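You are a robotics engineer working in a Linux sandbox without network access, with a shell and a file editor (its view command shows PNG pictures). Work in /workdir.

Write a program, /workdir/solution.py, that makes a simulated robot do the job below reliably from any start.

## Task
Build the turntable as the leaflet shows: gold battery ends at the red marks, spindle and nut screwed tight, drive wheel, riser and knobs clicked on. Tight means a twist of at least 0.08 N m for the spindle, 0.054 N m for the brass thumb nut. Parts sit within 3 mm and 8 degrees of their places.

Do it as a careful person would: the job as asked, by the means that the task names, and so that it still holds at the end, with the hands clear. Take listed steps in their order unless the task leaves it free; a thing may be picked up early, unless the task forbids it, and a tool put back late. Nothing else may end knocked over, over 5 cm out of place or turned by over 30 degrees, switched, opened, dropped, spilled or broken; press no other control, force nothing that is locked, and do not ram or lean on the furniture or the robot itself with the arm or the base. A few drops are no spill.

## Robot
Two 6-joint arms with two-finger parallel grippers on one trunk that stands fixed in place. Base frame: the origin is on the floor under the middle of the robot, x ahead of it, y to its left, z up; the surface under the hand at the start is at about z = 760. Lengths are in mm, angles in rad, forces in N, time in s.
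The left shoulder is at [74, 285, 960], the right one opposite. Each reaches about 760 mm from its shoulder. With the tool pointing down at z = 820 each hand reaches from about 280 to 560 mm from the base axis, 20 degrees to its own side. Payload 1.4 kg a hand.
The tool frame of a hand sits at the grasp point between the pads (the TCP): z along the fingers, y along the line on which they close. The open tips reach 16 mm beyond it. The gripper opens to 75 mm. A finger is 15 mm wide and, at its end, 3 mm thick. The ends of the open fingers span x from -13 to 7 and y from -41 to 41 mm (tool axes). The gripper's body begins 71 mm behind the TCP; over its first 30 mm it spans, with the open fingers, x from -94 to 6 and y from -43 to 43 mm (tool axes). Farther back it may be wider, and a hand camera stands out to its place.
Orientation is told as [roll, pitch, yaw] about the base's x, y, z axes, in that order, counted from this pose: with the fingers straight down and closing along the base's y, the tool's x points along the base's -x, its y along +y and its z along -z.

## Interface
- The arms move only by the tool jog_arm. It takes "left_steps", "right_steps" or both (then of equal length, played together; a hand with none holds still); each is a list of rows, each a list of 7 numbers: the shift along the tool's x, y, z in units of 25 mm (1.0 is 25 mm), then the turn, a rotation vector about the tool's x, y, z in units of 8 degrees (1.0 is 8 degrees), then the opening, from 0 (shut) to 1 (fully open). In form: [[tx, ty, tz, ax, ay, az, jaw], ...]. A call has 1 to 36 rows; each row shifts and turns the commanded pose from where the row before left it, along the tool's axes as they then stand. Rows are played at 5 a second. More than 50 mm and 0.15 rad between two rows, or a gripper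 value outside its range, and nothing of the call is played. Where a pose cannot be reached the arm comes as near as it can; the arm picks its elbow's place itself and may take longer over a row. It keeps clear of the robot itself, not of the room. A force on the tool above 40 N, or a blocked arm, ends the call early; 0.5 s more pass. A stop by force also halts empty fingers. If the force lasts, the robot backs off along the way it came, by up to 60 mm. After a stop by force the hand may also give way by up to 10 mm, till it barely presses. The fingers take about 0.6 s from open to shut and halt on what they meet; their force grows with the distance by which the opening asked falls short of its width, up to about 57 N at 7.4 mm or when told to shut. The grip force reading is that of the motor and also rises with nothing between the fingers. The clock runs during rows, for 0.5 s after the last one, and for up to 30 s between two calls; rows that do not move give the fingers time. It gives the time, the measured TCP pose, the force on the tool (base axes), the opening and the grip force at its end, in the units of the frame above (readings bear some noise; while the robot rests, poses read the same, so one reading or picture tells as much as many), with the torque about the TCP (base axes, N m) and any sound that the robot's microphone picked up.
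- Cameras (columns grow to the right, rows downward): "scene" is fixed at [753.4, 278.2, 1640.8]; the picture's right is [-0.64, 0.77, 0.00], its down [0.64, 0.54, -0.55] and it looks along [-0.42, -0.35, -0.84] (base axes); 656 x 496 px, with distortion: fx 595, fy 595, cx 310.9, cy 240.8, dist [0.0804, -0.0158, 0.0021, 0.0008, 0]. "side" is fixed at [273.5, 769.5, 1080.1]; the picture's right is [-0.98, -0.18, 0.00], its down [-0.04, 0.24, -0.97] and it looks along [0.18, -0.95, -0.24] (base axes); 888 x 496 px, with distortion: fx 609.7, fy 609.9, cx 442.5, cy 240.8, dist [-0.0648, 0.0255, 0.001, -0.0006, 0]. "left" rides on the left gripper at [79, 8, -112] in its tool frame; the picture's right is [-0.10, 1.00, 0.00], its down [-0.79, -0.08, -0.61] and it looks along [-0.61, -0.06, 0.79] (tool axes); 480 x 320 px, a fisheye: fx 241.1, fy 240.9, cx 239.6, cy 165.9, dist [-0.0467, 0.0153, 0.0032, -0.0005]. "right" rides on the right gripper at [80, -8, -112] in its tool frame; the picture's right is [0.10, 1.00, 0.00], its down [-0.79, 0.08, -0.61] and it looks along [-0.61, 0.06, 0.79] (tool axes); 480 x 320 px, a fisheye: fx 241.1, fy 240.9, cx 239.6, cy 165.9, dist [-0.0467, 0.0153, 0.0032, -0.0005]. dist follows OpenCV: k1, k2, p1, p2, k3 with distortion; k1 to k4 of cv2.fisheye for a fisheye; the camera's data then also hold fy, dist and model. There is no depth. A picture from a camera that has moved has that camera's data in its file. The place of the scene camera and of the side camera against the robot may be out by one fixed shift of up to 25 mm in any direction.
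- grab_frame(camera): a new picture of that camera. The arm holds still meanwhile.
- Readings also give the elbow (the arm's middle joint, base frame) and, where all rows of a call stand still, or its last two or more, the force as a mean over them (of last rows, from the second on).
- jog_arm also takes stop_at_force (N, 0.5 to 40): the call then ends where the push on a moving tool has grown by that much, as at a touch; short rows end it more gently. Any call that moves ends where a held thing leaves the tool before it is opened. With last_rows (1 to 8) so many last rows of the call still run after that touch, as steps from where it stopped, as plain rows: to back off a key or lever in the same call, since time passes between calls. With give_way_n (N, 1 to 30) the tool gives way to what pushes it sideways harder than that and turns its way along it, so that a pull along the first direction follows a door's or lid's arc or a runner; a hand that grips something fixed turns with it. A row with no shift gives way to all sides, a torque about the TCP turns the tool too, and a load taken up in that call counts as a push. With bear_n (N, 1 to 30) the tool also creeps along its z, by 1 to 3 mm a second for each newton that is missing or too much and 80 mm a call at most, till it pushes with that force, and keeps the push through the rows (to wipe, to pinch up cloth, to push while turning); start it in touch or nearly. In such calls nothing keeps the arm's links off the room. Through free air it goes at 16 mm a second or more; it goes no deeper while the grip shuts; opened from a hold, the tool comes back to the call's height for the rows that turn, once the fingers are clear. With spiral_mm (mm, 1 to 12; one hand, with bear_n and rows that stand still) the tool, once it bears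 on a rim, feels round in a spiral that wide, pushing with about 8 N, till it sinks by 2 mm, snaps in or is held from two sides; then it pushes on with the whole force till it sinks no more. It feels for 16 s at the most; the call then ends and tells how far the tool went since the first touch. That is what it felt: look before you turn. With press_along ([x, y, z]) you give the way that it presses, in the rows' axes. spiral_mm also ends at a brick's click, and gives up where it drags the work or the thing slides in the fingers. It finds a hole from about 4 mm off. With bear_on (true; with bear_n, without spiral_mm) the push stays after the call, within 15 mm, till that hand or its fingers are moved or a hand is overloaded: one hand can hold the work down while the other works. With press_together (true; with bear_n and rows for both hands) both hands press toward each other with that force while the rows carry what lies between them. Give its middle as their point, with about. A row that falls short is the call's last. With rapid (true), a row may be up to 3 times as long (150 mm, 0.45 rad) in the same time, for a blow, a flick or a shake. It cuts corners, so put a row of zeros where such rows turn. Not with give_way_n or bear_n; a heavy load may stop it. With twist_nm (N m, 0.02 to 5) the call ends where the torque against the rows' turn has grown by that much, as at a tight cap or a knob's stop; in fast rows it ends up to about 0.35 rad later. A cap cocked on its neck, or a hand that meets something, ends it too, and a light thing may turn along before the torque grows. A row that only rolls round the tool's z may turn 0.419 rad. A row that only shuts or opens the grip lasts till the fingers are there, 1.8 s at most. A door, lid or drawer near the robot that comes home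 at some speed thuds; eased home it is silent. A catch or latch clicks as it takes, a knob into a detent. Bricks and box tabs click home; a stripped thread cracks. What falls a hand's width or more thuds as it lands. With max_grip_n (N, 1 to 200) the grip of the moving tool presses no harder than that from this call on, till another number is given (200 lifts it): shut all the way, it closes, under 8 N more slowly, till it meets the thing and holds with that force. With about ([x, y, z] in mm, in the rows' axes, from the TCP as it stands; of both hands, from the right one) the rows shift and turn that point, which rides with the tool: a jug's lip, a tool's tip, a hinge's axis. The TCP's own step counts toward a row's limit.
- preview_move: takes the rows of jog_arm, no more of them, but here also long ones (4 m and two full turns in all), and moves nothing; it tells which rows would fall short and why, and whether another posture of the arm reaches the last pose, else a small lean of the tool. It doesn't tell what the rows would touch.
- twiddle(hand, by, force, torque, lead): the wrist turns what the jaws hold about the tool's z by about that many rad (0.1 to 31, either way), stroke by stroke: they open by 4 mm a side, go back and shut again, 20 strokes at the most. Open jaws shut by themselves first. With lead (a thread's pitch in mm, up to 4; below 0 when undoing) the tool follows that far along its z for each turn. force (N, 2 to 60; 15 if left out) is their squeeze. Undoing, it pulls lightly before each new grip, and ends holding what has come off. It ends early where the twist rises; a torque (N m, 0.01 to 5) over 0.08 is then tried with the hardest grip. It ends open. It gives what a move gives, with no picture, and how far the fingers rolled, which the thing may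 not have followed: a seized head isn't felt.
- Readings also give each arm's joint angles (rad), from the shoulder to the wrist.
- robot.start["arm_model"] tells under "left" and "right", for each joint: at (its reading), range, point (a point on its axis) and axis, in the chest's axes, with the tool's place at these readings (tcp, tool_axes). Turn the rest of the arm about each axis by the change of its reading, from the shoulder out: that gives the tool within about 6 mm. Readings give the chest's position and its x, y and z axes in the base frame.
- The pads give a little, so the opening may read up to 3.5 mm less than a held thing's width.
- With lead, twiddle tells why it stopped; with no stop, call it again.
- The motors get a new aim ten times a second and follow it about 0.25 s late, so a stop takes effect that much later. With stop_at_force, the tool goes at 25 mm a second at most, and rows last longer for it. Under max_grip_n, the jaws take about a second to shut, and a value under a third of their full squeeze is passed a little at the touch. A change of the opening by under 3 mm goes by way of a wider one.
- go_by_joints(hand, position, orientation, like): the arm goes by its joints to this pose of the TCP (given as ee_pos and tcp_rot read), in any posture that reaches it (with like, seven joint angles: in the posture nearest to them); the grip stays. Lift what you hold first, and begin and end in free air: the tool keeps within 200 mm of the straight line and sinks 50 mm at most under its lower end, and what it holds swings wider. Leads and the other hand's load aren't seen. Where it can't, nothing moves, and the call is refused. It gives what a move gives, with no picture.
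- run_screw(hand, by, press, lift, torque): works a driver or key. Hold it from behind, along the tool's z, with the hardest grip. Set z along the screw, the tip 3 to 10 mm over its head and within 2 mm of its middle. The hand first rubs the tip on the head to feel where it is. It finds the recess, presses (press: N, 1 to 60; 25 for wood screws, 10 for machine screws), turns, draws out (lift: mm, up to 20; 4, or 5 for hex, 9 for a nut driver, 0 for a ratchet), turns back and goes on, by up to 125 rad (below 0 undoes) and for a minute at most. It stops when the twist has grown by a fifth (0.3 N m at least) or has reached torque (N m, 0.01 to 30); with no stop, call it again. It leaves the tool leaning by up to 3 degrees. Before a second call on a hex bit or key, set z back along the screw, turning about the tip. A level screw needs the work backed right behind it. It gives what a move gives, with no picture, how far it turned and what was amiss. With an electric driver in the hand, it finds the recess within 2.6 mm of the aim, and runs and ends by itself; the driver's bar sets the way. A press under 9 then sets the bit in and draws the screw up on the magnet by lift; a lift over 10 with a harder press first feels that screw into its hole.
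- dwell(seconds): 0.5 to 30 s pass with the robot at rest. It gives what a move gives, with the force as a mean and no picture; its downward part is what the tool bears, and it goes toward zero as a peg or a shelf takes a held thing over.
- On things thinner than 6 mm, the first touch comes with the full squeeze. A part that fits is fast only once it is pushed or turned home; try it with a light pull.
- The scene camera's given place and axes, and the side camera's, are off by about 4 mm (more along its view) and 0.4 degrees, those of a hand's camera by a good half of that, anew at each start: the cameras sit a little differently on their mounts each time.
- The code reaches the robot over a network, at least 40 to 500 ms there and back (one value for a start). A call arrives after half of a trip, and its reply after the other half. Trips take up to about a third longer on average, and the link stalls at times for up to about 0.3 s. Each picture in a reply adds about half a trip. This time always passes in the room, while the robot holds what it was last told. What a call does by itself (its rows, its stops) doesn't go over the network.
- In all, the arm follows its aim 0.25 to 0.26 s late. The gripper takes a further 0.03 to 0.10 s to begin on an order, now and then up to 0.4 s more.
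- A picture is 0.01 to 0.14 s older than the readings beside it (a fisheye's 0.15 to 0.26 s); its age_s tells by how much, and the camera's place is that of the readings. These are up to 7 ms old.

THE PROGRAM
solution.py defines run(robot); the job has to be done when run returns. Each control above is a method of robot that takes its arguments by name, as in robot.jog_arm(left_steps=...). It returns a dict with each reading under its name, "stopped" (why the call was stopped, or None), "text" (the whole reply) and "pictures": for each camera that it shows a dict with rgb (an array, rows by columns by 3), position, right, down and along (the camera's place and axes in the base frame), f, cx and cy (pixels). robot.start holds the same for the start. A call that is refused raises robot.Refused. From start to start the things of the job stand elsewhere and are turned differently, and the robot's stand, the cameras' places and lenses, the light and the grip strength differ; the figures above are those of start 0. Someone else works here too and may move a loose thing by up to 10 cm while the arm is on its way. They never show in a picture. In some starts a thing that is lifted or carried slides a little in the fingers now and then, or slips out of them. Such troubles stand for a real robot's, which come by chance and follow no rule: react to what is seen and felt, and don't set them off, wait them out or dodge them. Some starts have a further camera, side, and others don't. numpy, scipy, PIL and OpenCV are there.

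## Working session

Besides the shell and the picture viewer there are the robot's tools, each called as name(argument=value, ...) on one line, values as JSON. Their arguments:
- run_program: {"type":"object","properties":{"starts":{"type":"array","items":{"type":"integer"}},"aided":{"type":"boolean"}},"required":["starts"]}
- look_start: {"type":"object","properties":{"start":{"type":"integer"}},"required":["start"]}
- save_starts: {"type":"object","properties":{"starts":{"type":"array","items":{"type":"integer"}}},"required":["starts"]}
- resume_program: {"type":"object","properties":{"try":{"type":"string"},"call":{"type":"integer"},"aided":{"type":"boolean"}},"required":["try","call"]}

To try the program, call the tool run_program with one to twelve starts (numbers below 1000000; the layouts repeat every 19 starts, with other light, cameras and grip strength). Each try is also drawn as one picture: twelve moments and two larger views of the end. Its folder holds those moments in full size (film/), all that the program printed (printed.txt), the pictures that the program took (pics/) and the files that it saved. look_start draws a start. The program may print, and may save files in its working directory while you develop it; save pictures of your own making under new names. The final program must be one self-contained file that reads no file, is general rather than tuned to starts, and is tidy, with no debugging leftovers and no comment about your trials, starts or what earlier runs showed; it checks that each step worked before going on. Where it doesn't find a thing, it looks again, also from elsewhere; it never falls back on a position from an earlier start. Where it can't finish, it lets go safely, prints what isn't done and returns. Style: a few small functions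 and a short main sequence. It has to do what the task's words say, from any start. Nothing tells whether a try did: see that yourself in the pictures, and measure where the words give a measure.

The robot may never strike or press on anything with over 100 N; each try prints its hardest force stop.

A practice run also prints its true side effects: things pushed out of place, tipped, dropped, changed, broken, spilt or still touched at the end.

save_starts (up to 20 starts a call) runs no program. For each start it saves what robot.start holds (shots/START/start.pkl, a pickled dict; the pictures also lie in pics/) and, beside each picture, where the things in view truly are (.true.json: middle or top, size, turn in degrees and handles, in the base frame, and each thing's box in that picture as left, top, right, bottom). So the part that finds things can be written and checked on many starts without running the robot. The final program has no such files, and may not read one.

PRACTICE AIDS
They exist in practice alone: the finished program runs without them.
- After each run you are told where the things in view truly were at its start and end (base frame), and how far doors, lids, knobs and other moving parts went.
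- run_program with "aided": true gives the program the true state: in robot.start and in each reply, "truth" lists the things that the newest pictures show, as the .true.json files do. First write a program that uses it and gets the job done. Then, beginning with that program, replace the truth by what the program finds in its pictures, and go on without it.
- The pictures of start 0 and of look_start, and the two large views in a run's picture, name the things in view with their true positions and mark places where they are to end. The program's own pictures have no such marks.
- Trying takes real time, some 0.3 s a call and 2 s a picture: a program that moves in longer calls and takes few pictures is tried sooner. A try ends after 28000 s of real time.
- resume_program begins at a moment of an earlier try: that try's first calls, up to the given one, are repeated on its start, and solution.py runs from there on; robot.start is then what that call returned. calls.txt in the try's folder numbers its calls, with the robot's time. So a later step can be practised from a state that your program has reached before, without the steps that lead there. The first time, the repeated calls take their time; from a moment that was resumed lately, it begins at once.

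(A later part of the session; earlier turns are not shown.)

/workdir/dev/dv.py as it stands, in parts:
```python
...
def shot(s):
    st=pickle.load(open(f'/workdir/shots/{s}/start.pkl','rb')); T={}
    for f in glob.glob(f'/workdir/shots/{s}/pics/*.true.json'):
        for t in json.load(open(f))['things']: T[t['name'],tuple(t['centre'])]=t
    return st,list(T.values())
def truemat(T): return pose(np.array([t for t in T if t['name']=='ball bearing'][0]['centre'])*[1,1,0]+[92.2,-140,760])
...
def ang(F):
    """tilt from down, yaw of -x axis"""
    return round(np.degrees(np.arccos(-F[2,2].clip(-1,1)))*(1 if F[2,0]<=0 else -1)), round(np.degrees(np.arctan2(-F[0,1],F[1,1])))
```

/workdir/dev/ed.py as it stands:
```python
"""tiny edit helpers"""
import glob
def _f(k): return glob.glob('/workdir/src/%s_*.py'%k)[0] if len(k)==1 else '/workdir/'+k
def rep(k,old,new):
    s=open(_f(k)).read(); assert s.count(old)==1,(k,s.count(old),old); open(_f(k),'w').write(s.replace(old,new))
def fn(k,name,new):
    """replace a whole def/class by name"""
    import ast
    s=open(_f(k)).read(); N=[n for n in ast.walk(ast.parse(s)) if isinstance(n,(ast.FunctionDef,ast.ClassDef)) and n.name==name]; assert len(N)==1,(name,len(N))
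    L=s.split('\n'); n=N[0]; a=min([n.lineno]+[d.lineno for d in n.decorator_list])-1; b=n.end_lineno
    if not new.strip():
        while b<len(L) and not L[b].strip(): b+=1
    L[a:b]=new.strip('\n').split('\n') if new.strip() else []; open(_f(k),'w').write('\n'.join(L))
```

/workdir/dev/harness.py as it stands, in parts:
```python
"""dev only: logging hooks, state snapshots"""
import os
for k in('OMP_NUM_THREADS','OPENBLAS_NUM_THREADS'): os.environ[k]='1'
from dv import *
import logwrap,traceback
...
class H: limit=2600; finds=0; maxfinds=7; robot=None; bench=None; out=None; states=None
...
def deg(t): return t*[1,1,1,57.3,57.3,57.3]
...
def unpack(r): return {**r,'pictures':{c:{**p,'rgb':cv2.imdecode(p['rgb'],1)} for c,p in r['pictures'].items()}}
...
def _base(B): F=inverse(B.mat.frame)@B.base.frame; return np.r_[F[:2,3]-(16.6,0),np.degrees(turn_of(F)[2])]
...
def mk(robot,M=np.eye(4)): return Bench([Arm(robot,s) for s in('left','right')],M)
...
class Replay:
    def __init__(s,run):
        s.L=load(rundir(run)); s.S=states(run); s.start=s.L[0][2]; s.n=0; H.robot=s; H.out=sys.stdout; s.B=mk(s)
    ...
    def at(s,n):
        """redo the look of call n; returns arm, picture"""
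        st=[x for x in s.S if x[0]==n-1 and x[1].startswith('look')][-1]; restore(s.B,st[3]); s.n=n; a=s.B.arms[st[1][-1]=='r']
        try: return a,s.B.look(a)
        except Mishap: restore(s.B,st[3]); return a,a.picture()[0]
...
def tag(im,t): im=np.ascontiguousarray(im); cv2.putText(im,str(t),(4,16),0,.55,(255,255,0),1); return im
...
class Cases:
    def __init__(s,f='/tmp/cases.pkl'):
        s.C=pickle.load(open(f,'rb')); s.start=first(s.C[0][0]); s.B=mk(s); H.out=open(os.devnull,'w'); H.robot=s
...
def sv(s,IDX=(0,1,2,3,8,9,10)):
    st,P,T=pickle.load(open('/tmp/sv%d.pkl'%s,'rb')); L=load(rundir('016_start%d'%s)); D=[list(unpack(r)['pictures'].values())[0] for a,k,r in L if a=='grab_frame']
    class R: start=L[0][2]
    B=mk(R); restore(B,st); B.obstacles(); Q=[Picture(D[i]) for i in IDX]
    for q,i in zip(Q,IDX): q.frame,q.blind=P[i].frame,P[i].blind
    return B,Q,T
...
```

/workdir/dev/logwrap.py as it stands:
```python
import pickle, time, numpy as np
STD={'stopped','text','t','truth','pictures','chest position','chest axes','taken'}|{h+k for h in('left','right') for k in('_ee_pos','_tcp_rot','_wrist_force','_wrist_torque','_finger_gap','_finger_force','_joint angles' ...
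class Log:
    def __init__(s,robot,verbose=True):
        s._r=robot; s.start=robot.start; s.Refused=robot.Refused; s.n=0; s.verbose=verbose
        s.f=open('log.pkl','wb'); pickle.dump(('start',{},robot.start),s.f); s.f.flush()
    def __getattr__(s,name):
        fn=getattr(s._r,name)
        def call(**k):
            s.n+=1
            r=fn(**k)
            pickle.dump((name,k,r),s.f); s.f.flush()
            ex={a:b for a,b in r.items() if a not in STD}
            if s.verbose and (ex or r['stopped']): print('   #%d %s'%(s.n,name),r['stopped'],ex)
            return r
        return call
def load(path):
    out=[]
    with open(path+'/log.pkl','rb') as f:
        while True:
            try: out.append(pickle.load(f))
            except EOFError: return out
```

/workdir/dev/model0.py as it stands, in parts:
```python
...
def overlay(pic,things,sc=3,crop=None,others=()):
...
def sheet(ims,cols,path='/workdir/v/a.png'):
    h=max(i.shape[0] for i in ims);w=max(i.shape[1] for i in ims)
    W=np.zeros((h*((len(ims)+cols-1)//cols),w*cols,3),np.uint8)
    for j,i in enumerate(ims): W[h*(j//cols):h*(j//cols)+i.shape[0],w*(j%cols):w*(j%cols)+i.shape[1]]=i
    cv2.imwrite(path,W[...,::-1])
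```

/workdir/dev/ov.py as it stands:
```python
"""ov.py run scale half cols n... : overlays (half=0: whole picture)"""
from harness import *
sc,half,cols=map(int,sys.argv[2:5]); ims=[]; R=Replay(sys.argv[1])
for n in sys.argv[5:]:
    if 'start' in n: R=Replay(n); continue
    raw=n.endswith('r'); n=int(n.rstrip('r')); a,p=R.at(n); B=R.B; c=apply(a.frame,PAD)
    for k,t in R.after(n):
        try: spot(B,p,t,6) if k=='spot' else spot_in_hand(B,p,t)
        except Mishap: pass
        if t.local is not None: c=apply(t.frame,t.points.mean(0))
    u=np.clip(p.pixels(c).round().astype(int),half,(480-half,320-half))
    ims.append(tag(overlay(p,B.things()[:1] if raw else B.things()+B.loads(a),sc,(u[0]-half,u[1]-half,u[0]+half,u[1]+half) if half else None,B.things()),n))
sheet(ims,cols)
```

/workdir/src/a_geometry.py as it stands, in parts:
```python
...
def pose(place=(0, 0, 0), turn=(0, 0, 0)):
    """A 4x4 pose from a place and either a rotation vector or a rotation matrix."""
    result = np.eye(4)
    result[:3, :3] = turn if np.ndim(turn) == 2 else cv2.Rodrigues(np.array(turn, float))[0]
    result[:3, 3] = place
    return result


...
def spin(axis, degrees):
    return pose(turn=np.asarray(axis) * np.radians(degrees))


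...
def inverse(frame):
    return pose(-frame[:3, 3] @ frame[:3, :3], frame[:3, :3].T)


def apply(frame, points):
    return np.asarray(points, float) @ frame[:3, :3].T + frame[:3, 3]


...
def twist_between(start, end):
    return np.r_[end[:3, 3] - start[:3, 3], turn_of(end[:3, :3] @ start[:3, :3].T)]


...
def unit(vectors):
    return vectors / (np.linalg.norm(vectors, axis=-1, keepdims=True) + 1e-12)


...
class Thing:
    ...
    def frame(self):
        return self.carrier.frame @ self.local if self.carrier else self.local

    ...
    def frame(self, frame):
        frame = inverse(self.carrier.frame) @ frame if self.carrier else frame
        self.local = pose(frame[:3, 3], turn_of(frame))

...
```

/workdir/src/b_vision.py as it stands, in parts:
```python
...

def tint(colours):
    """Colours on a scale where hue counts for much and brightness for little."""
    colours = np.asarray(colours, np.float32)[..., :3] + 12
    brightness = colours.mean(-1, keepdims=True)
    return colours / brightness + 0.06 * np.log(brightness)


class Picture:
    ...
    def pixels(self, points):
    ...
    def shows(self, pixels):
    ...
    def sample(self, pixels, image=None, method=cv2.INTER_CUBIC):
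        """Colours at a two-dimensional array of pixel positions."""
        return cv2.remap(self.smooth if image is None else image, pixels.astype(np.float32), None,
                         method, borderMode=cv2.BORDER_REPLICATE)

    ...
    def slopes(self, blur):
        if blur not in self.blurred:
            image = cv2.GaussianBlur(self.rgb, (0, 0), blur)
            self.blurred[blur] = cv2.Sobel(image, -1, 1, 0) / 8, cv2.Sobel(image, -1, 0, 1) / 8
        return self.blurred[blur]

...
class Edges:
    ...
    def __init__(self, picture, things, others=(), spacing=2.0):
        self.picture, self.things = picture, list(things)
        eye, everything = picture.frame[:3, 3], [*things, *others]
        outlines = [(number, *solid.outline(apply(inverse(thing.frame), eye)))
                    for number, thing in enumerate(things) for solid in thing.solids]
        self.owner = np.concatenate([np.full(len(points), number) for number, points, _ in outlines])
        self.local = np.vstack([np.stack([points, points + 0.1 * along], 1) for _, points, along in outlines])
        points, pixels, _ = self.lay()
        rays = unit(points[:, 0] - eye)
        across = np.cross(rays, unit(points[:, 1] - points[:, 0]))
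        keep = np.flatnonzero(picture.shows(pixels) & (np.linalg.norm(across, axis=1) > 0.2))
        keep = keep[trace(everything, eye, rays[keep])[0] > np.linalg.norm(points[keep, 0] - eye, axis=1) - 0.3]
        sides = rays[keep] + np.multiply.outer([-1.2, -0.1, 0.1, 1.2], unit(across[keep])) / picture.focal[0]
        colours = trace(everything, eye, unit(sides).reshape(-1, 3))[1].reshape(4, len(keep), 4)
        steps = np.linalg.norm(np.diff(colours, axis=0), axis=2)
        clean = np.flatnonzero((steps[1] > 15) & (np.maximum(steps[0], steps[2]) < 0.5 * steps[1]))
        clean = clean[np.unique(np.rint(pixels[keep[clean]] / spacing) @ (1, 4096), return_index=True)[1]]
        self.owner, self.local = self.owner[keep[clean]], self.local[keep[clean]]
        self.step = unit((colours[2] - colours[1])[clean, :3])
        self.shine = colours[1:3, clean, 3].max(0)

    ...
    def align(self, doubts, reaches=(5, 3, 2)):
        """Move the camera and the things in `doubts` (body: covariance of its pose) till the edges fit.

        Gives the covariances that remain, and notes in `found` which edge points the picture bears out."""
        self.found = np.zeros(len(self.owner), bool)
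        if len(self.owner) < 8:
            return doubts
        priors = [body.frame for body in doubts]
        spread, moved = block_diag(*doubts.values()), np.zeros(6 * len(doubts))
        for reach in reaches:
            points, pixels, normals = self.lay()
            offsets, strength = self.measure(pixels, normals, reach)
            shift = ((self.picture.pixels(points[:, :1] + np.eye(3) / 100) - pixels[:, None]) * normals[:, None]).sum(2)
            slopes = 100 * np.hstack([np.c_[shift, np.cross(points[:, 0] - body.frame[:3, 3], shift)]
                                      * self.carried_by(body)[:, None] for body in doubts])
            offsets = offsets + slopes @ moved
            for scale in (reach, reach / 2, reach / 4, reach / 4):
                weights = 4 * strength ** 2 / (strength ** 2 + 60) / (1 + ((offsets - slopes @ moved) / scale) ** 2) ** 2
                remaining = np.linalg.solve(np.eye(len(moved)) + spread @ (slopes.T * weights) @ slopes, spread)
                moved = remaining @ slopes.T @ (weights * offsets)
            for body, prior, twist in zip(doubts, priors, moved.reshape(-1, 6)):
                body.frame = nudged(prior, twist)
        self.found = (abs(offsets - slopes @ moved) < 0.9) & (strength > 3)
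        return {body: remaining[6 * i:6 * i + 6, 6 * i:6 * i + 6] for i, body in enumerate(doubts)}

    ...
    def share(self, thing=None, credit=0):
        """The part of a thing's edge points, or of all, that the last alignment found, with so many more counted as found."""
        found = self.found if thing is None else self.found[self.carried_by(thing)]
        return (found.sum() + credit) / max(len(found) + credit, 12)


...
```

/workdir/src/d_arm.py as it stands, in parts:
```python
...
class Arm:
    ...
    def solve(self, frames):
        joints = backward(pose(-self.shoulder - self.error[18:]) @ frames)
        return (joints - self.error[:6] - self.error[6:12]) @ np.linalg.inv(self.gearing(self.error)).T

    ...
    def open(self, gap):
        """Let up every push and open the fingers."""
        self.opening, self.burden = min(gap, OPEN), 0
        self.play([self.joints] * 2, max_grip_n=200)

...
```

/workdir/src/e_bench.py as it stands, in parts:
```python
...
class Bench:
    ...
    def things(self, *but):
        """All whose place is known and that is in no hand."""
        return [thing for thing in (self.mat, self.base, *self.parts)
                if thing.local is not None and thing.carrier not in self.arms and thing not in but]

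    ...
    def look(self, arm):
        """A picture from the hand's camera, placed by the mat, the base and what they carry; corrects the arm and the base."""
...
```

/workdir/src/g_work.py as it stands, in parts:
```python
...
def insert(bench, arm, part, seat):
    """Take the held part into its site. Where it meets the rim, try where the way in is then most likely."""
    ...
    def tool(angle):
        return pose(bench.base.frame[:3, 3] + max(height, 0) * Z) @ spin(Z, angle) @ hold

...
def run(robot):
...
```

```bash
cd /workdir && cat dev/dv.py dev/t55.py dev/t54.py; tail -32 runs/017_start35/notes.txt
```

```text
"""dev helpers"""
import sys; sys.path[:0]=['/workdir/src','/workdir/dev']
import pickle,json,glob,time
from c_kit import *
from model0 import overlay,sheet
from logwrap import load
np.set_printoptions(precision=2,suppress=True,linewidth=190)
NAMES={'roller':'roller','battery':'battery','circuit board':'board','motor':'motor','ball bearing':'bearing','turntable platter':'platter','spacer washer':'washer','drive wheel':'wheel','spindle':'spindle','brass thumb nut':'nut','display riser':'riser','control knob':'knob'}
def shot(s):
    st=pickle.load(open(f'/workdir/shots/{s}/start.pkl','rb')); T={}
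    for f in glob.glob(f'/workdir/shots/{s}/pics/*.true.json'):
        for t in json.load(open(f))['things']: T[t['name'],tuple(t['centre'])]=t
    return st,list(T.values())
def truemat(T): return pose(np.array([t for t in T if t['name']=='ball bearing'][0]['centre'])*[1,1,0]+[92.2,-140,760])
def from_truth(B,T,M=None):
    """place loose parts from truth (dev)"""
    M=truemat(T) if M is None else M
    for t in T:
        n=NAMES[t['name']]; p=[p for p in B.parts if p.name==n][0]
        if p.stand is not None: continue
        c=np.array(t['centre'])-M[:3,3]
        p.frame=B.grounds(p,c[None])[0]@(np.eye(4) if t['tilt']<30 else spin(Z,t['yaw'])@[a for a in p.attitudes(360) if abs(a[2,2])<.3][0])
def ang(F):
    """tilt from down, yaw of -x axis"""
    return round(np.degrees(np.arccos(-F[2,2].clip(-1,1)))*(1 if F[2,0]<=0 else -1)), round(np.degrees(np.arctan2(-F[0,1],F[1,1])))
from harness import *
H.out=open(os.devnull,'w'); ims=[]
for s,i in((16,15),(7,9)):
    B,P,T=sv(s,(0,1,2,3,5,7,8,9,10,12,13))
    for p in sorted([p for p in B.parts if p.local is None],key=lambda p:-p.width):
        search(B,p,P)
        if p is B.parts[i]: print(sorted([(round(c[0],2),round(c[1][2,2],2)) for c in H.conf])[::-1][:6],B.place(p))
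    p=B.parts[i]; m=apply(p.frame,p.middle)
    for q in best_views(B,P,m):
        u=np.clip(q.pixels(m).round().astype(int),45,(435,275)); ims.append(tag(overlay(q,[p],5,(u[0]-45,u[1]-45,u[0]+45,u[1]+45),B.things()),s))
sheet(ims,3)
from harness import *
H.out=open(os.devnull,'w')
for s in map(int,sys.argv[1:]):
    B,P,T=sv(s,(0,1,2,3,5,7,8,9,10,12,13)); M=truemat(T); out=[]; t0=time.time()
    for p in sorted([p for p in B.parts if p.local is None],key=lambda p:-p.width):
        if not search(B,p,P): out.append(p.name+' NONE %.2f'%max(c[0] for c in H.conf)); continue
        tr=[np.array(t['centre'])-M[:3,3] for t in T if NAMES[t['name']]==p.name][0]
        c=[c[0] for c in H.conf if np.allclose(c[1],p.frame,atol=1e-3)][0]; o=max([c[0] for c in H.conf if np.linalg.norm((c[1]-p.frame)[:2,3])>p.size+8]+[0])
        out.append('%s %.0f o%.0f e%.0f%s'%(p.name[:3],100*c,100*o,np.linalg.norm(B.place(p)-tr),'' if p.frame[2,2]>.9999 else ' T%.0f'%np.degrees(np.arccos(p.frame[2,2]))))
    print(s,'%.0fs'%(time.time()-t0),'; '.join(out),flush=True)
#8   look r 0.94 869 [-9.9,-4.3,-1.7,0.2,1.6,-1.] base [-0.2,0.4,0.3]
#11   look l 0.83 1353 [-15.,-6.3,-0.1,-2.,-1.9,-0.3] base [0.,0.3,0.]
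#13   look l 0.83 1419 [-1.3,1.5,0.9,-0.1,0.1,-0.1] base [-0.5,0.4,0.2]
#15   look l 0.91 1187 [0.8,0.6,-0.1,-0.4,-0.2,-0.] base [0.1,0.1,-0.1]
#17   look l 0.84 1141 [1.1,-2.2,0.9,0.1,0.3,0.2] base [-0.,-0.2,0.2]
#19   look l 0.69 772 [-0.1,-9.9,-7.6,2.1,-0.8,0.1] base [1.8,-1.3,-0.6]
#21   look l 0.96 72 [-2.7,-0.6,-1.7,-1.6,0.8,-0.7] base [1.8,-1.3,-0.6]
#23   look l 0.76 244 [1.6,7.2,2.5,1.5,-0.3,0.2] base [1.8,-1.3,-0.6]
#26   look r 0.86 1064 [0.8,1.5,1.1,-0.4,0.2,-0.4] base [0.9,0.2,-0.2]
#28   look r 0.72 810 [2.,3.2,0.4,0.5,-0.1,0.4] base [0.9,0.2,-0.2]
#30   look r 0.83 649 [1.8,-2.5,-1.2,-0.,-0.,0.] base [0.5,0.3,-0.4]
#32   look r 0.82 266 [0.7,1.8,1.8,0.3,-0.,0.1] base [0.5,0.3,-0.4]
#34   look r 0.94 314 [1.,0.8,-2.5,0.5,0.5,-0.1] base [0.5,0.3,-0.4]
#34 SEARCH riser 11 1.05 [-86.,363.9,22.9] tilt 14  cpu 2.3
#34 SEARCH platter 11 1.13 [29.1,209.8,21.8] tilt 0  cpu 1.2
#34 SEARCH wheel 11 1.30 [21.5,-189.9,13.8] tilt 0  cpu 1.1
#34 SEARCH motor 11 0.96 [-165.6,-324.2,12.5] tilt 0  cpu 3.4
#34 SEARCH nut 11 0.83 [-171.3,181.6,6.] tilt 0  cpu 0.8
#34 SEARCH spindle 11 0.94 [-25.2,-272.7,39.] tilt 0  cpu 2.7
#34 SEARCH knob 11 1.34 [-168.3,-210.5,7.3] tilt 0  cpu 1.8
#34 SEARCH knob 11 1.15 [-143.2,-346.3,9.] tilt 93  cpu 1.4
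#36   look r 0.92 248 [1.1,-2.3,2.1,-0.1,-0.2,-0.2] base [0.5,0.3,-0.4]
#36 VIEW 1 0.70 29.21 (0, -100)
#38   look r 0.94 224 [0.3,0.5,0.8,0.3,0.1,-0.2] base [0.5,0.3,-0.4]
#38 VIEW 1 1.50 11.71 (0, -100)
#40   look r 0.64 548 [-6.6,2.7,-1.,-1.,-1.4,-0.8] base [-0.2,0.4,-0.6]
#40 VIEW -1 0.70 6.57 (20, 30)
#42   look r 0.73 430 [5.6,0.3,-0.,0.1,-0.1,0.7] base [-0.6,0.4,-0.4]
#42 VIEW -1 1.50 1.78 (10, 30)
#42 END t=94 cpu 21
```

View /workdir/start0/pics/000_scene.png

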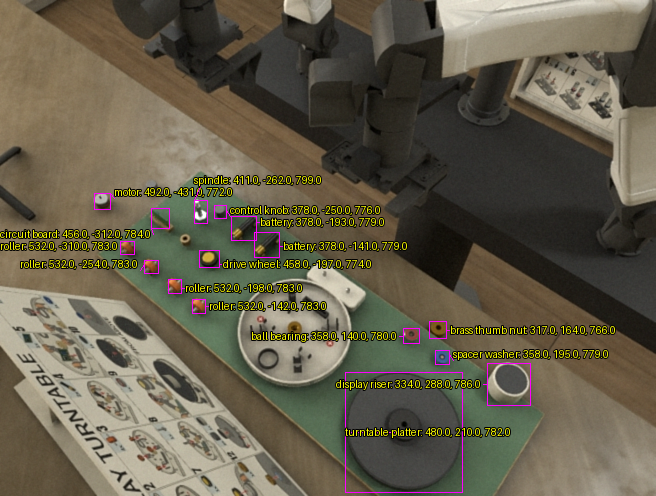

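```bash
cd /workdir/dev && cat > t60.py <<'E'
from harness import *
R=Replay('017_start35'); ims=[]
for n in (36,38,40,42):
    a,p=R.at(n); B=R.B; k=min(B.parts[14:16],key=lambda p:p.frame[2,2]); m=apply(k.frame,k.middle)
    u=np.clip(p.pixels(m).round().astype(int),36,(444,284)); ims.append(tag(overlay(p,[k],6,(u[0]-36,u[1]-36,u[0]+36,u[1]+36),B.things()),n))
    raw=np.asarray(unpack(R.L[n][2])['pictures']['right']['rgb'])[u[1]-36:u[1]+36,u[0]-36:u[0]+36]
    ims.append(cv2.resize((raw*1.5).clip(0,255).astype(np.uint8),None,fx=6,fy=6,interpolation=cv2.INTER_CUBIC))
sheet(ims,4)
E
python t60.py
```

```text
#36   look r 0.92 248 [1.1,-2.3,2.1,-0.1,-0.2,-0.2] base [0.5,0.3,-0.4]
#38   look r 0.94 224 [0.3,0.5,0.8,0.3,0.1,-0.2] base [0.5,0.3,-0.4]
#40   look r 0.64 548 [-6.6,2.7,-1.,-1.,-1.4,-0.8] base [-0.2,0.4,-0.6]
#42   look r 0.73 430 [5.6,0.3,-0.,0.1,-0.1,0.7] base [-0.6,0.4,-0.4]
```

View /workdir/v/a.png

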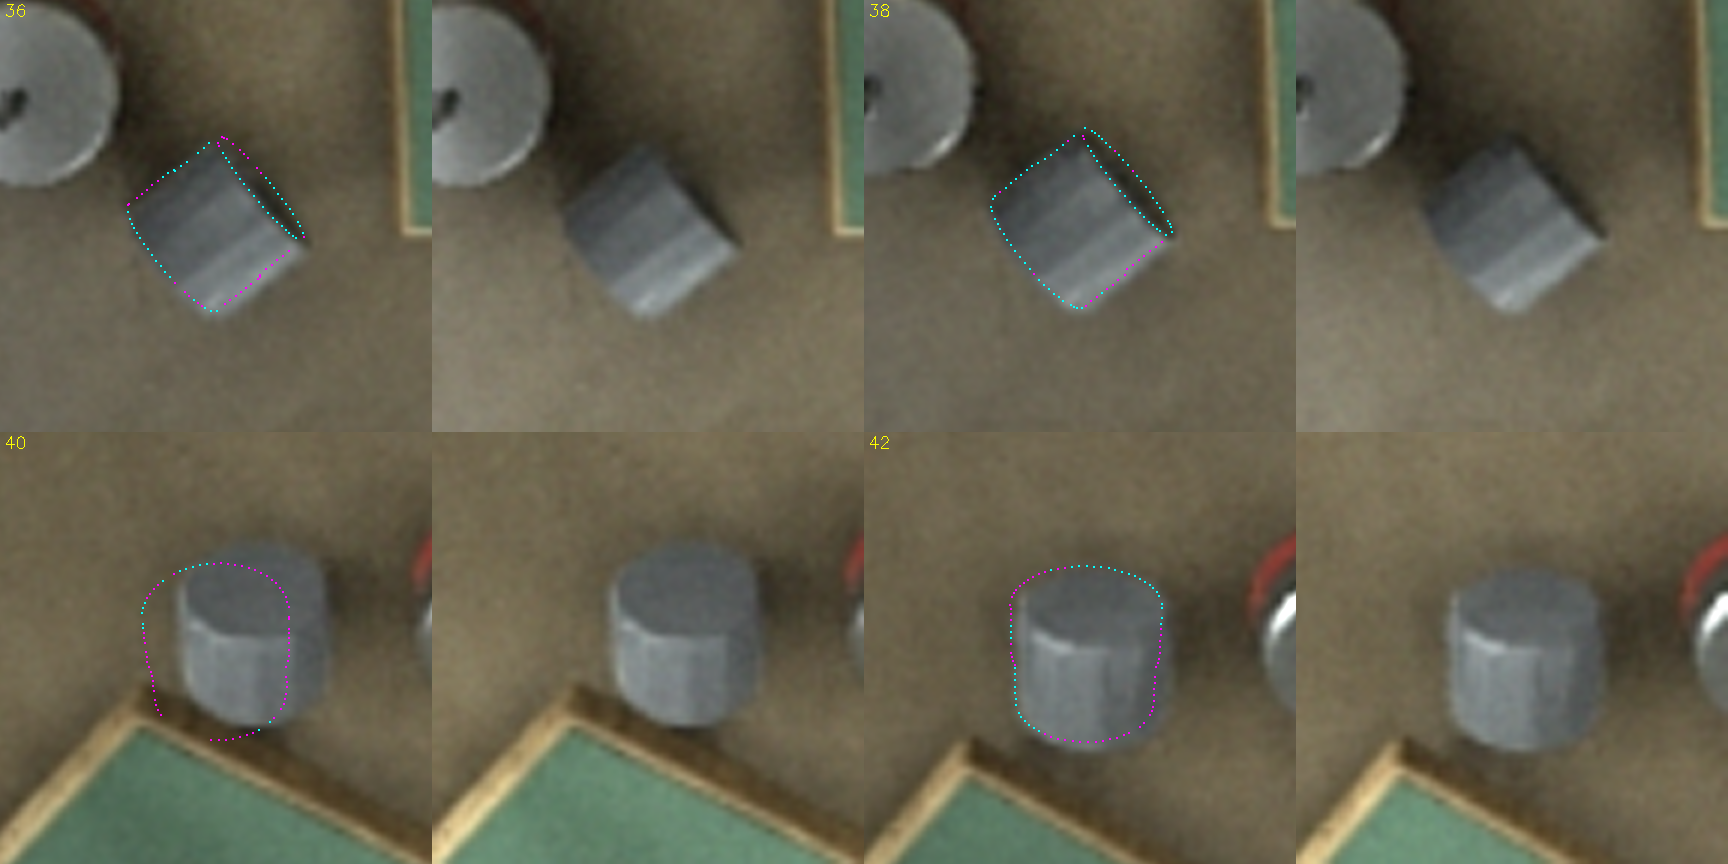

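```bash
cd /workdir/dev && python ov.py 017_start35 2 0 2 19 23 40 42
```

```text
#19   look l 0.69 772 [-0.1,-9.9,-7.6,2.1,-0.8,0.1] base [1.8,-1.3,-0.6]
#23   look l 0.76 244 [1.6,7.2,2.5,1.5,-0.3,0.2] base [1.8,-1.3,-0.6]
#40   look r 0.64 548 [-6.6,2.7,-1.,-1.,-1.4,-0.8] base [-0.2,0.4,-0.6]
#42   look r 0.73 430 [5.6,0.3,-0.,0.1,-0.1,0.7] base [-0.6,0.4,-0.4]
```

View /workdir/v/a.png

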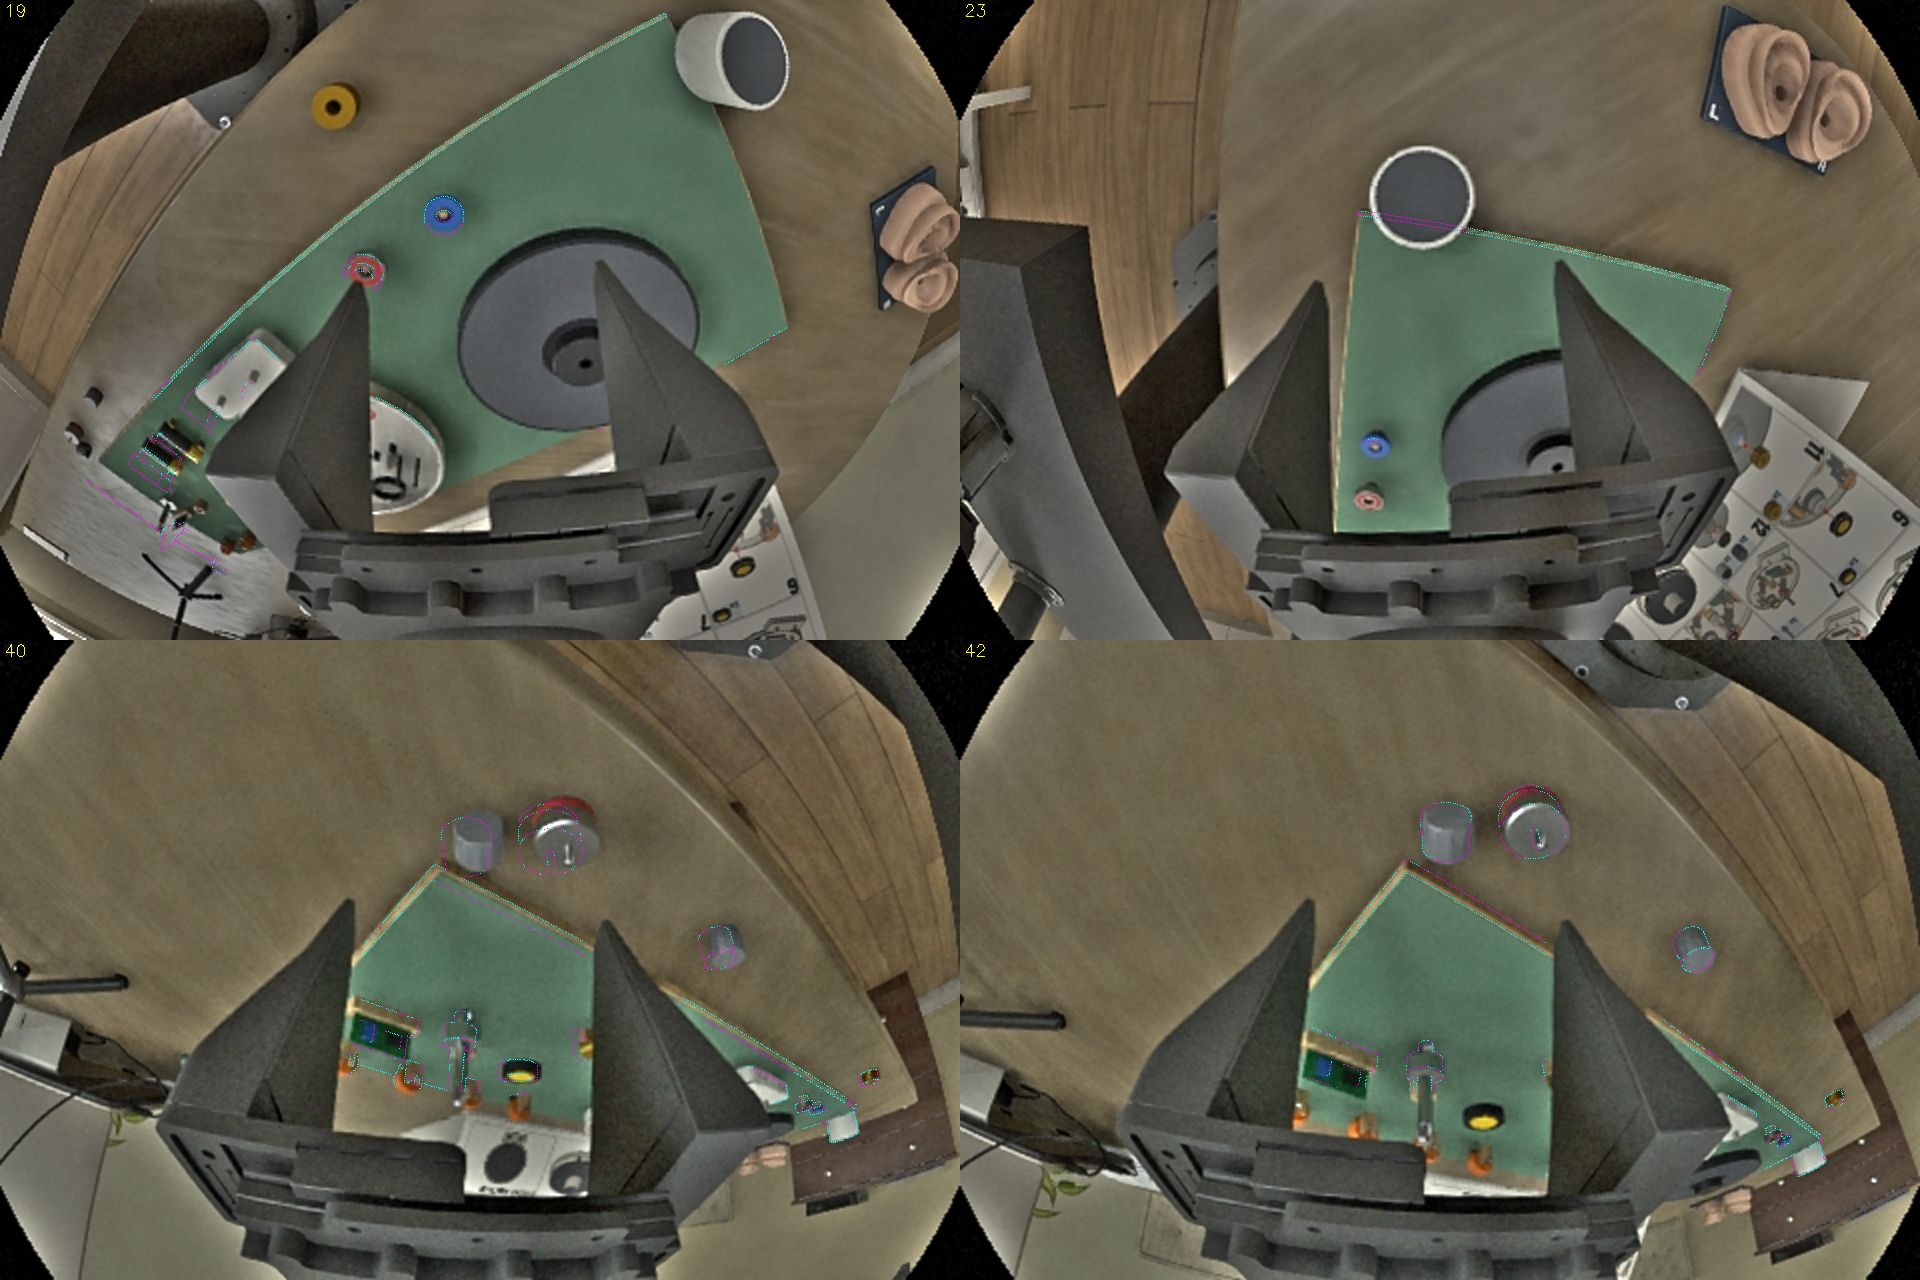

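```bash
cd /workdir/dev && cat t57.py t58.py; ls -la /tmp/*.pkl; grep -c look ../runs/01[27]*/notes.txt; sed -n '/def overlay/,/^def sheet/p' model0.py
```

```text
"""vision-only camera poses for all looks of runs -> /tmp/obs_*.pkl"""
from harness import *
for run in sys.argv[1:]:
    R=Replay(run); H.out=open(os.devnull,'w'); O=[]
    for x in R.S:
        if not x[1].startswith('look') or x[0]+1>=len(R.L): continue
        a,p=R.at(x[0]+1); B=R.B; kit=[B.mat,B.base,*(t for t in B.things() if t.carrier)]
        for re in((4,3),(3,2)):
            e=Edges(p,kit,[*B.loads(a),*B.screens(*kit)]); C=e.align({p:doubt(15,4),B.base:SLIDING/4},re)[p]
        O.append(dict(n=x[0]+1,side=a.side,q=a.joints.copy(),aim=a.aim.copy(),cam=p.frame,C=C,mount=a.mount,err=a.error.copy(),sh=a.shoulder,ne=e.found.sum(),share=e.share(),nb=e.found[e.carried_by(B.base)].sum() if len(e.found) else 0,M=B.mat.frame,load=[t.name for t in B.loads(a)]))
    pickle.dump(O,open('/tmp/obs_%s.pkl'%run,'wb')); print(run,len(O))
from harness import *
from scipy.optimize import least_squares
def fit(O,extra=False):
    mount=O[-1]['mount']; sh=O[0]['sh']
    def cam(e,q,play=0):
        E=np.r_[e[:6],np.zeros(6)+play,e[6:15]]
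        F=pose(sh+E[18:])@forward(Arm.gearing(E)@q+E[:6]+E[6:12])
        return F@(nudged(mount,e[15:21]) if extra else mount)
    sd=np.r_[np.sqrt(np.diag(Arm.FIRST_DOUBT))[np.r_[0:6,12:21]],[2,2,2,.02,.02,.02]]
    e0=np.r_[O[-1]['err'][np.r_[0:6,12:21]],np.zeros(6)]
    W=[]
    for o in O:
        J=rates(lambda p:cam(e0,o['q'],p),np.zeros(6)); W.append(np.linalg.cholesky(np.linalg.inv(4*o['C']+J@np.diag(Arm.PLAY**2)@J.T)).T)
    f=lambda e:np.concatenate([w@twist_between(cam(e,o['q']),o['cam']) for o,w in zip(O,W)]+[e/sd])
    r=least_squares(f,e0,x_scale=sd,loss='soft_l1',f_scale=2)
    return r.x,[(o,twist_between(cam(r.x,o['q'])@inverse(mount),o['cam']@inverse(mount)),np.linalg.norm(x)) for o,x in zip(O,r.fun[:6*len(O)].reshape(-1,6))]
if __name__=='__main__':
  for run in sys.argv[1:]:
    for side in('left','right'):
        O=[o for o in pickle.load(open('/tmp/obs_%s.pkl'%run,'rb')) if o['side']==side]
        if len(O)<10: continue
        for ex in(True,False):
            e,res=fit(O,ex); print(run,side,ex,'chi %.2f'%np.mean([r[2] for r in res]),np.degrees(e[:6]),e[6:12].round(3)*100,e[12:15].round(0),deg(e[15:]))
        for o,t,c in res:
            T=inverse(o['M'])@o['cam']@inverse(o['mount']); d=(o['cam']@inverse(o['mount'])-o['cam'])[:3,3]; J=np.c_[np.eye(3),np.cross(np.eye(3),d).T]
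            if c>4 or o['ne']<450: print('  ',o['n'],T[:3,3].round(0),ang(T),o['ne'],'%.1f'%c,deg(t).round(1),np.sqrt(np.diag(J@o['C']@J.T)).round(1))
-rw-r--r-- 1 agent agent 50747787 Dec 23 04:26 /tmp/cases.pkl
-rw-r--r-- 1 agent agent   297519 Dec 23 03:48 /tmp/fix_012_start0.pkl
-rw-r--r-- 1 agent agent   335136 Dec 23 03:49 /tmp/fix_012_start12.pkl
-rw-r--r-- 1 agent agent   289198 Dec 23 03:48 /tmp/fix_012_start2.pkl
-rw-r--r-- 1 agent agent    88305 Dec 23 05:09 /tmp/obs_017_start19.pkl
-rw-r--r-- 1 agent agent    89620 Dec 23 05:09 /tmp/obs_017_start26.pkl
-rw-r--r-- 1 agent agent    22894 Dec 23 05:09 /tmp/obs_017_start35.pkl
-rw-r--r-- 1 agent agent 53784415 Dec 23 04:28 /tmp/sv1.pkl
-rw-r--r-- 1 agent agent 53784432 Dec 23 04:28 /tmp/sv12.pkl
-rw-r--r-- 1 agent agent 53784527 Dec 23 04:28 /tmp/sv13.pkl
-rw-r--r-- 1 agent agent 53784537 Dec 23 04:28 /tmp/sv14.pkl
-rw-r--r-- 1 agent agent 53784459 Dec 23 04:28 /tmp/sv16.pkl
-rw-r--r-- 1 agent agent 53784415 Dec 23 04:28 /tmp/sv17.pkl
-rw-r--r-- 1 agent agent 53784510 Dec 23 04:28 /tmp/sv3.pkl
-rw-r--r-- 1 agent agent 53784450 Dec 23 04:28 /tmp/sv5.pkl
-rw-r--r-- 1 agent agent 53784496 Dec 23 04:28 /tmp/sv7.pkl
-rw-r--r-- 1 agent agent 53784493 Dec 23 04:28 /tmp/sv8.pkl
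../runs/012_start0/notes.txt:154
../runs/012_start12/notes.txt:178
../runs/012_start2/notes.txt:152
../runs/017_start19/notes.txt:66
../runs/017_start26/notes.txt:67
../runs/017_start35/notes.txt:17
def overlay(pic,things,sc=3,crop=None,others=()):
    e=Edges(pic,things,others,spacing=1); _,uv,n=e.lay()
    im=cv2.resize(pic.rgb,None,fx=sc,fy=sc,interpolation=cv2.INTER_CUBIC).clip(0,255).astype(np.uint8)
    if len(uv):
      off,st=e.measure(uv,n,2)
      for p,o,s in zip((uv+.5)*sc-.5,off,st):
        x,y=int(round(p[0])),int(round(p[1])); im[y:y+1+(sc>3),x:x+1+(sc>3)]=(0,255,255) if abs(o)<.8 and s>3 else (255,0,255)
    if crop is not None: im=im[crop[1]*sc:crop[3]*sc,crop[0]*sc:crop[2]*sc]
    return im
def sheet(ims,cols,path='/workdir/v/a.png'):
```

```bash
cd /workdir && rm -rf /tmp/src_ctx5 && cp -r src /tmp/src_ctx5 && cd dev && cat > lb.py <<'E'
"""look benchmark: redo all looks of runs in sequence with the present code"""
from harness import *
from multiprocessing import Pool
def redo(run,last=10**9,keep=False):
    R=Replay(run); H.out=open(os.devnull,'w'); B=R.B; S=[x for x in R.S if x[1].startswith('look') and x[0]+1<min(len(R.L),last)]
    B.__init__(mk(R).arms,S[0][3]['things'][0][0]); O=[]; car=[None,B.mat,B.base,*B.arms]
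    T=shot(int(run.split('start')[1])%19)[1]; M=truemat(T)
    for n,k,_,st in S:
        i=k[-1]=='r'; a=B.arms[i]; R.n=n+1
        for key in('aim','joints','gap','opening'): setattr(a,key,st['arms'][i][key])
        for t,(l,c,at) in zip(B.parts,st['things'][3:]): t.local,t.carrier=l,car[c]
        F=a.frame
        try: p=B.look(a)
        except Mishap: O.append(dict(n=n+1,fail=1)); continue
        O.append(dict(n=n+1,i=i,q=a.joints,F=a.frame,inn=twist_between(F,a.frame),ne=len(H.edges.owner),share=H.edges.share(),base=_base(B),at=apply(inverse(B.mat.frame),a.frame[:3,3]),p=p if keep else None))
    for o in O:
        if 'fail' not in o:
            a=B.arms[o['i']]; e=a.error.copy(); e[6:12]=0; o['res']=twist_between(a.tool(o['q'],e),o['F'])
    return (O,B) if keep else O
from harness import _base
def report(run,O,verbose):
    G=[o for o in O if 'fail' not in o]; res=deg(np.array([o['res'] for o in G[2:]])); inn=deg(np.array([o['inn'] for o in G[2:]]))
    print(run,len(O),'fail',len(O)-len(G),'res',np.sqrt((res**2).mean(0)),'max %.1f'%np.linalg.norm(res[:,:3],axis=1).max(),'inn',np.sqrt((inn**2).mean(0))[:3],'share %.2f %.2f'%(np.mean([o['share'] for o in G]),min(o['share'] for o in G)),'base',np.std([o['base'] for o in G[:14]],0))
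    for o in G[2:]:
        if verbose and np.linalg.norm(o['res'][:3])>verbose: print('   ',o['n'],'lr'[o['i']],o['at'].round(),ang(o['F']),o['ne'],'%.2f'%o['share'],deg(o['res']).round(1))
    return res
if __name__=='__main__':
    runs=sys.argv[2:] or ['017_start19','017_start26','017_start35']+['016_start%d'%s for s in(1,3,5,7,8,12,13,14,16,17)]
    with Pool(2) as P: A=[report(r,O,float(sys.argv[1])) for r,O in zip(runs,P.map(redo,runs,1))]
    print('ALL',np.sqrt((np.vstack(A)**2).mean(0)))
E
time python lb.py 0
```

```text
017_start19 66 fail 0 res [0.95 1.33 0.85 0.39 0.23 0.21] max 4.9 inn [1.07 1.68 1.12] share 0.84 0.71 base [0.25 0.29 0.07]
017_start26 67 fail 0 res [1.46 1.98 1.9  0.54 0.25 0.22] max 11.4 inn [1.89 1.81 2.73] share 0.81 0.64 base [0.29 0.73 0.37]
017_start35 17 fail 0 res [2.56 2.52 1.15 0.75 0.45 0.25] max 7.3 inn [2.56 3.6  2.41] share 0.83 0.64 base [0.73 0.66 0.31]
016_start1 14 fail 0 res [2.17 1.45 1.22 0.36 0.38 0.2 ] max 5.5 inn [3.92 2.98 2.15] share 0.85 0.74 base [0.44 0.28 0.14]
016_start3 14 fail 0 res [2.66 1.49 1.98 0.61 0.7  0.22] max 8.6 inn [4.5  2.45 2.81] share 0.85 0.71 base [0.32 0.21 0.24]
016_start5 14 fail 0 res [1.31 1.35 1.62 0.31 0.41 0.19] max 4.6 inn [4.39 2.67 2.79] share 0.87 0.79 base [0.17 0.18 0.05]
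016_start7 14 fail 0 res [3.09 2.45 1.29 0.55 0.6  0.36] max 9.8 inn [5.35 3.03 2.14] share 0.85 0.69 base [1.22 0.93 0.92]
016_start8 14 fail 0 res [1.09 1.98 1.22 0.39 0.29 0.13] max 5.4 inn [3.39 2.83 2.23] share 0.84 0.63 base [0.15 0.27 0.06]
016_start12 14 fail 0 res [0.94 1.01 1.21 0.19 0.21 0.12] max 2.8 inn [2.35 1.92 1.39] share 0.86 0.78 base [0.24 0.21 0.1 ]
016_start13 14 fail 0 res [1.   1.19 1.12 0.47 0.24 0.18] max 3.6 inn [3.3  5.05 1.58] share 0.81 0.57 base [0.17 0.26 0.14]
016_start14 14 fail 0 res [0.97 2.68 1.93 0.64 0.49 0.34] max 7.1 inn [3.49 4.86 4.59] share 0.89 0.82 base [0.08 0.13 0.03]
016_start16 14 fail 0 res [1.32 2.61 0.87 0.6  0.32 0.25] max 7.2 inn [1.53 2.48 1.39] share 0.84 0.64 base [0.16 0.22 0.12]
016_start17 14 fail 0 res [1.13 1.33 1.99 0.45 0.5  0.23] max 6.0 inn [3.64 2.56 2.95] share 0.83 0.61 base [0.52 0.16 0.3 ]
ALL [1.58 1.82 1.47 0.49 0.36 0.23]
real	0m45.731s
user	1m23.309s
sys	0m0.812s
```

```bash
cd /workdir/dev && cat > /tmp/e1.py <<'E'
import sys; sys.path.insert(0,'/workdir/dev')
from ed import *
rep('b','''        self.local = np.vstack([np.stack([points, points + 0.1 * along], 1) for _, points, along in outlines])
        points, pixels, _ = self.lay()
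''','''        self.local = np.vstack([np.stack([points, points + 0.1 * along], 1) for _, points, along in outlines])
        points, pixels, _ = self.lay()
        tangents = unit(self.local[:, 1] - self.local[:, 0])
        stretch = np.cumsum(np.linalg.norm(tangents - np.roll(tangents, 1, 0), axis=1)
                            + (np.linalg.norm(self.local - np.roll(self.local, 1, 0), axis=(1, 2)) > 3)).astype(int)
''')
rep('b','''        self.step = unit(''','''        self.stretches = 1.0 * (np.unique(stretch[keep[clean]])[:, None] == stretch[keep[clean]])
        self.step = unit(''')
rep('b','''                remaining = np.linalg.solve(np.eye(len(moved)) + spread @ (slopes.T * weights) @ slopes, spread)
                moved = remaining @ slopes.T @ (weights * offsets)
''','''                pulls = slopes.T * weights
                pulls -= pulls @ self.stretches.T / (self.stretches @ weights + BIAS ** -2) @ self.stretches * weights
                remaining = np.linalg.solve(np.eye(len(moved)) + spread @ pulls @ slopes, spread)
                moved = remaining @ pulls @ offsets
''')
rep('b','def tint(colours):','import os\nBIAS=float(os.environ.get("BIAS",.3))\ndef tint(colours):')
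E
python /tmp/e1.py && for b in .2 .5; do BIAS=$b python lb.py 0 | cut -c1-150; done
```

```text
017_start19 66 fail 0 res [0.9  1.29 0.85 0.34 0.19 0.17] max 4.8 inn [1.05 1.59 1.04] share 0.83 0.60 base [0.28 0.25 0.08]
017_start26 67 fail 0 res [1.48 1.89 1.88 0.47 0.24 0.2 ] max 11.0 inn [1.66 1.68 2.63] share 0.81 0.59 base [0.26 0.48 0.11]
017_start35 17 fail 0 res [0.59 1.03 0.84 0.34 0.18 0.17] max 2.3 inn [1.09 1.81 1.11] share 0.86 0.73 base [0.19 0.24 0.13]
016_start1 14 fail 0 res [1.48 1.72 0.73 0.31 0.26 0.12] max 5.0 inn [3.91 2.56 1.04] share 0.85 0.77 base [0.14 0.18 0.13]
016_start3 14 fail 0 res [1.96 2.06 1.27 0.53 0.39 0.14] max 7.6 inn [4.26 2.32 1.19] share 0.86 0.73 base [0.22 0.11 0.18]
016_start5 14 fail 0 res [1.03 1.07 1.74 0.27 0.42 0.17] max 4.2 inn [4.31 2.62 2.66] share 0.86 0.79 base [0.17 0.18 0.05]
016_start7 14 fail 0 res [2.22 2.83 0.88 0.53 0.34 0.26] max 9.3 inn [4.84 2.63 1.29] share 0.86 0.70 base [0.31 0.1  0.22]
016_start8 14 fail 0 res [1.22 1.68 0.94 0.33 0.26 0.19] max 4.3 inn [3.46 2.49 1.53] share 0.83 0.59 base [0.1  0.23 0.04]
016_start12 14 fail 0 res [0.93 1.04 1.05 0.18 0.21 0.12] max 2.7 inn [2.09 1.73 1.33] share 0.86 0.78 base [0.12 0.19 0.1 ]
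016_start13 14 fail 0 res [0.81 0.93 0.73 0.19 0.22 0.13] max 2.1 inn [3.07 4.85 1.01] share 0.82 0.58 base [0.18 0.23 0.13]
016_start14 14 fail 0 res [1.94 2.46 1.25 0.53 0.41 0.33] max 7.2 inn [4.23 4.55 3.62] share 0.88 0.76 base [0.08 0.17 0.02]
016_start16 14 fail 0 res [1.48 2.35 0.79 0.49 0.26 0.25] max 6.8 inn [1.59 2.35 1.28] share 0.84 0.66 base [0.12 0.13 0.08]
016_start17 14 fail 0 res [1.7  1.58 0.8  0.45 0.56 0.21] max 4.7 inn [3.89 2.42 1.25] share 0.83 0.62 base [1.05 1.93 0.41]
ALL [1.36 1.71 1.26 0.4  0.28 0.19]
017_start19 66 fail 0 res [0.96 1.18 0.82 0.31 0.19 0.15] max 5.5 inn [0.97 1.48 1.01] share 0.82 0.60 base [0.24 0.16 0.08]
017_start26 67 fail 0 res [1.38 1.16 1.34 0.32 0.2  0.13] max 6.5 inn [1.29 1.14 1.7 ] share 0.80 0.66 base [0.1  0.19 0.12]
017_start35 17 fail 0 res [0.53 1.   0.92 0.29 0.24 0.16] max 2.3 inn [1.18 1.66 1.01] share 0.85 0.74 base [0.13 0.23 0.14]
016_start1 14 fail 0 res [1.37 1.66 0.72 0.26 0.23 0.11] max 4.5 inn [3.9  2.42 0.84] share 0.85 0.74 base [0.09 0.17 0.14]
016_start3 14 fail 0 res [1.88 1.69 1.17 0.46 0.58 0.22] max 5.3 inn [4.29 2.41 1.47] share 0.85 0.71 base [1.82 0.47 0.78]
016_start5 14 fail 0 res [0.97 1.15 1.59 0.28 0.45 0.18] max 4.7 inn [4.35 2.69 2.19] share 0.87 0.80 base [0.21 0.18 0.04]
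016_start7 14 fail 0 res [2.22 2.59 0.89 0.53 0.45 0.28] max 7.7 inn [5.04 2.85 1.38] share 0.85 0.70 base [0.28 0.14 0.23]
016_start8 14 fail 0 res [1.31 1.54 0.96 0.3  0.26 0.18] max 4.3 inn [3.47 2.4  1.51] share 0.83 0.59 base [0.1  0.15 0.03]
016_start12 14 fail 0 res [0.83 1.08 0.99 0.2  0.17 0.12] max 2.6 inn [1.93 1.61 1.44] share 0.86 0.76 base [0.1  0.2  0.11]
016_start13 14 fail 0 res [0.83 0.89 0.53 0.17 0.25 0.12] max 2.4 inn [3.06 4.81 0.75] share 0.82 0.58 base [0.16 0.22 0.13]
016_start14 14 fail 0 res [2.33 1.92 0.91 0.41 0.31 0.31] max 7.4 inn [4.28 4.41 3.26] share 0.88 0.75 base [0.06 0.21 0.03]
016_start16 14 fail 0 res [1.34 2.27 0.88 0.46 0.23 0.24] max 6.1 inn [1.7  2.36 1.54] share 0.84 0.66 base [0.08 0.11 0.06]
016_start17 14 fail 0 res [0.98 1.8  1.16 0.45 0.54 0.16] max 5.8 inn [3.72 2.51 1.81] share 0.82 0.61 base [0.27 0.21 0.21]
ALL [1.32 1.44 1.06 0.34 0.29 0.17]
```

```bash
cd /workdir/dev && cat > t61.py <<'E'
from lb import *
os.environ['BIAS']='.5'
ims=[]
for run,ns in(('017_start35',(19,23,40,42)),('017_start26',(19,28,32,34)),('017_start19',(19,28,32,34))):
    O,B=redo(run,45,True)
    for o in O:
        if o['n'] in ns:
            p=o['p']; row=[]
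            for F,L in((pose((-118.3,0,9))@spin(Z,180),340),(pose((116.9,0,9)),340),(pose((0,347.8,9))@spin(Z,90),115),(pose((0,-347,9))@spin(Z,-90),115)):
                F=B.mat.frame@F; s=np.linspace(-L,L,300); P=apply(F,np.outer(s,Y)); u=p.pixels(P); ok=p.shows(u)&(np.linalg.norm(P-p.frame[:3,3],axis=1)<330)
                t=unit(p.pixels(P+F[:3,1])-u); n=t[:,::-1]*(1,-1); n*=np.sign(((p.pixels(P+F[:3,0])-u)*n).sum(1))[:,None]
                im=p.sample(u[None]+np.arange(-6,12,.2)[:,None,None]*n[None],p.rgb)*ok[None,:,None]*1.3; im[30,::6]=(255,0,255)
                row.append(np.pad(im.clip(0,255).astype(np.uint8),((2,2),(4,4),(0,0))))
            ims.append(tag(np.hstack(row),o['n']))
sheet(ims,1)
E
BIAS=.5 python t61.py
```

```text
(no output)
```

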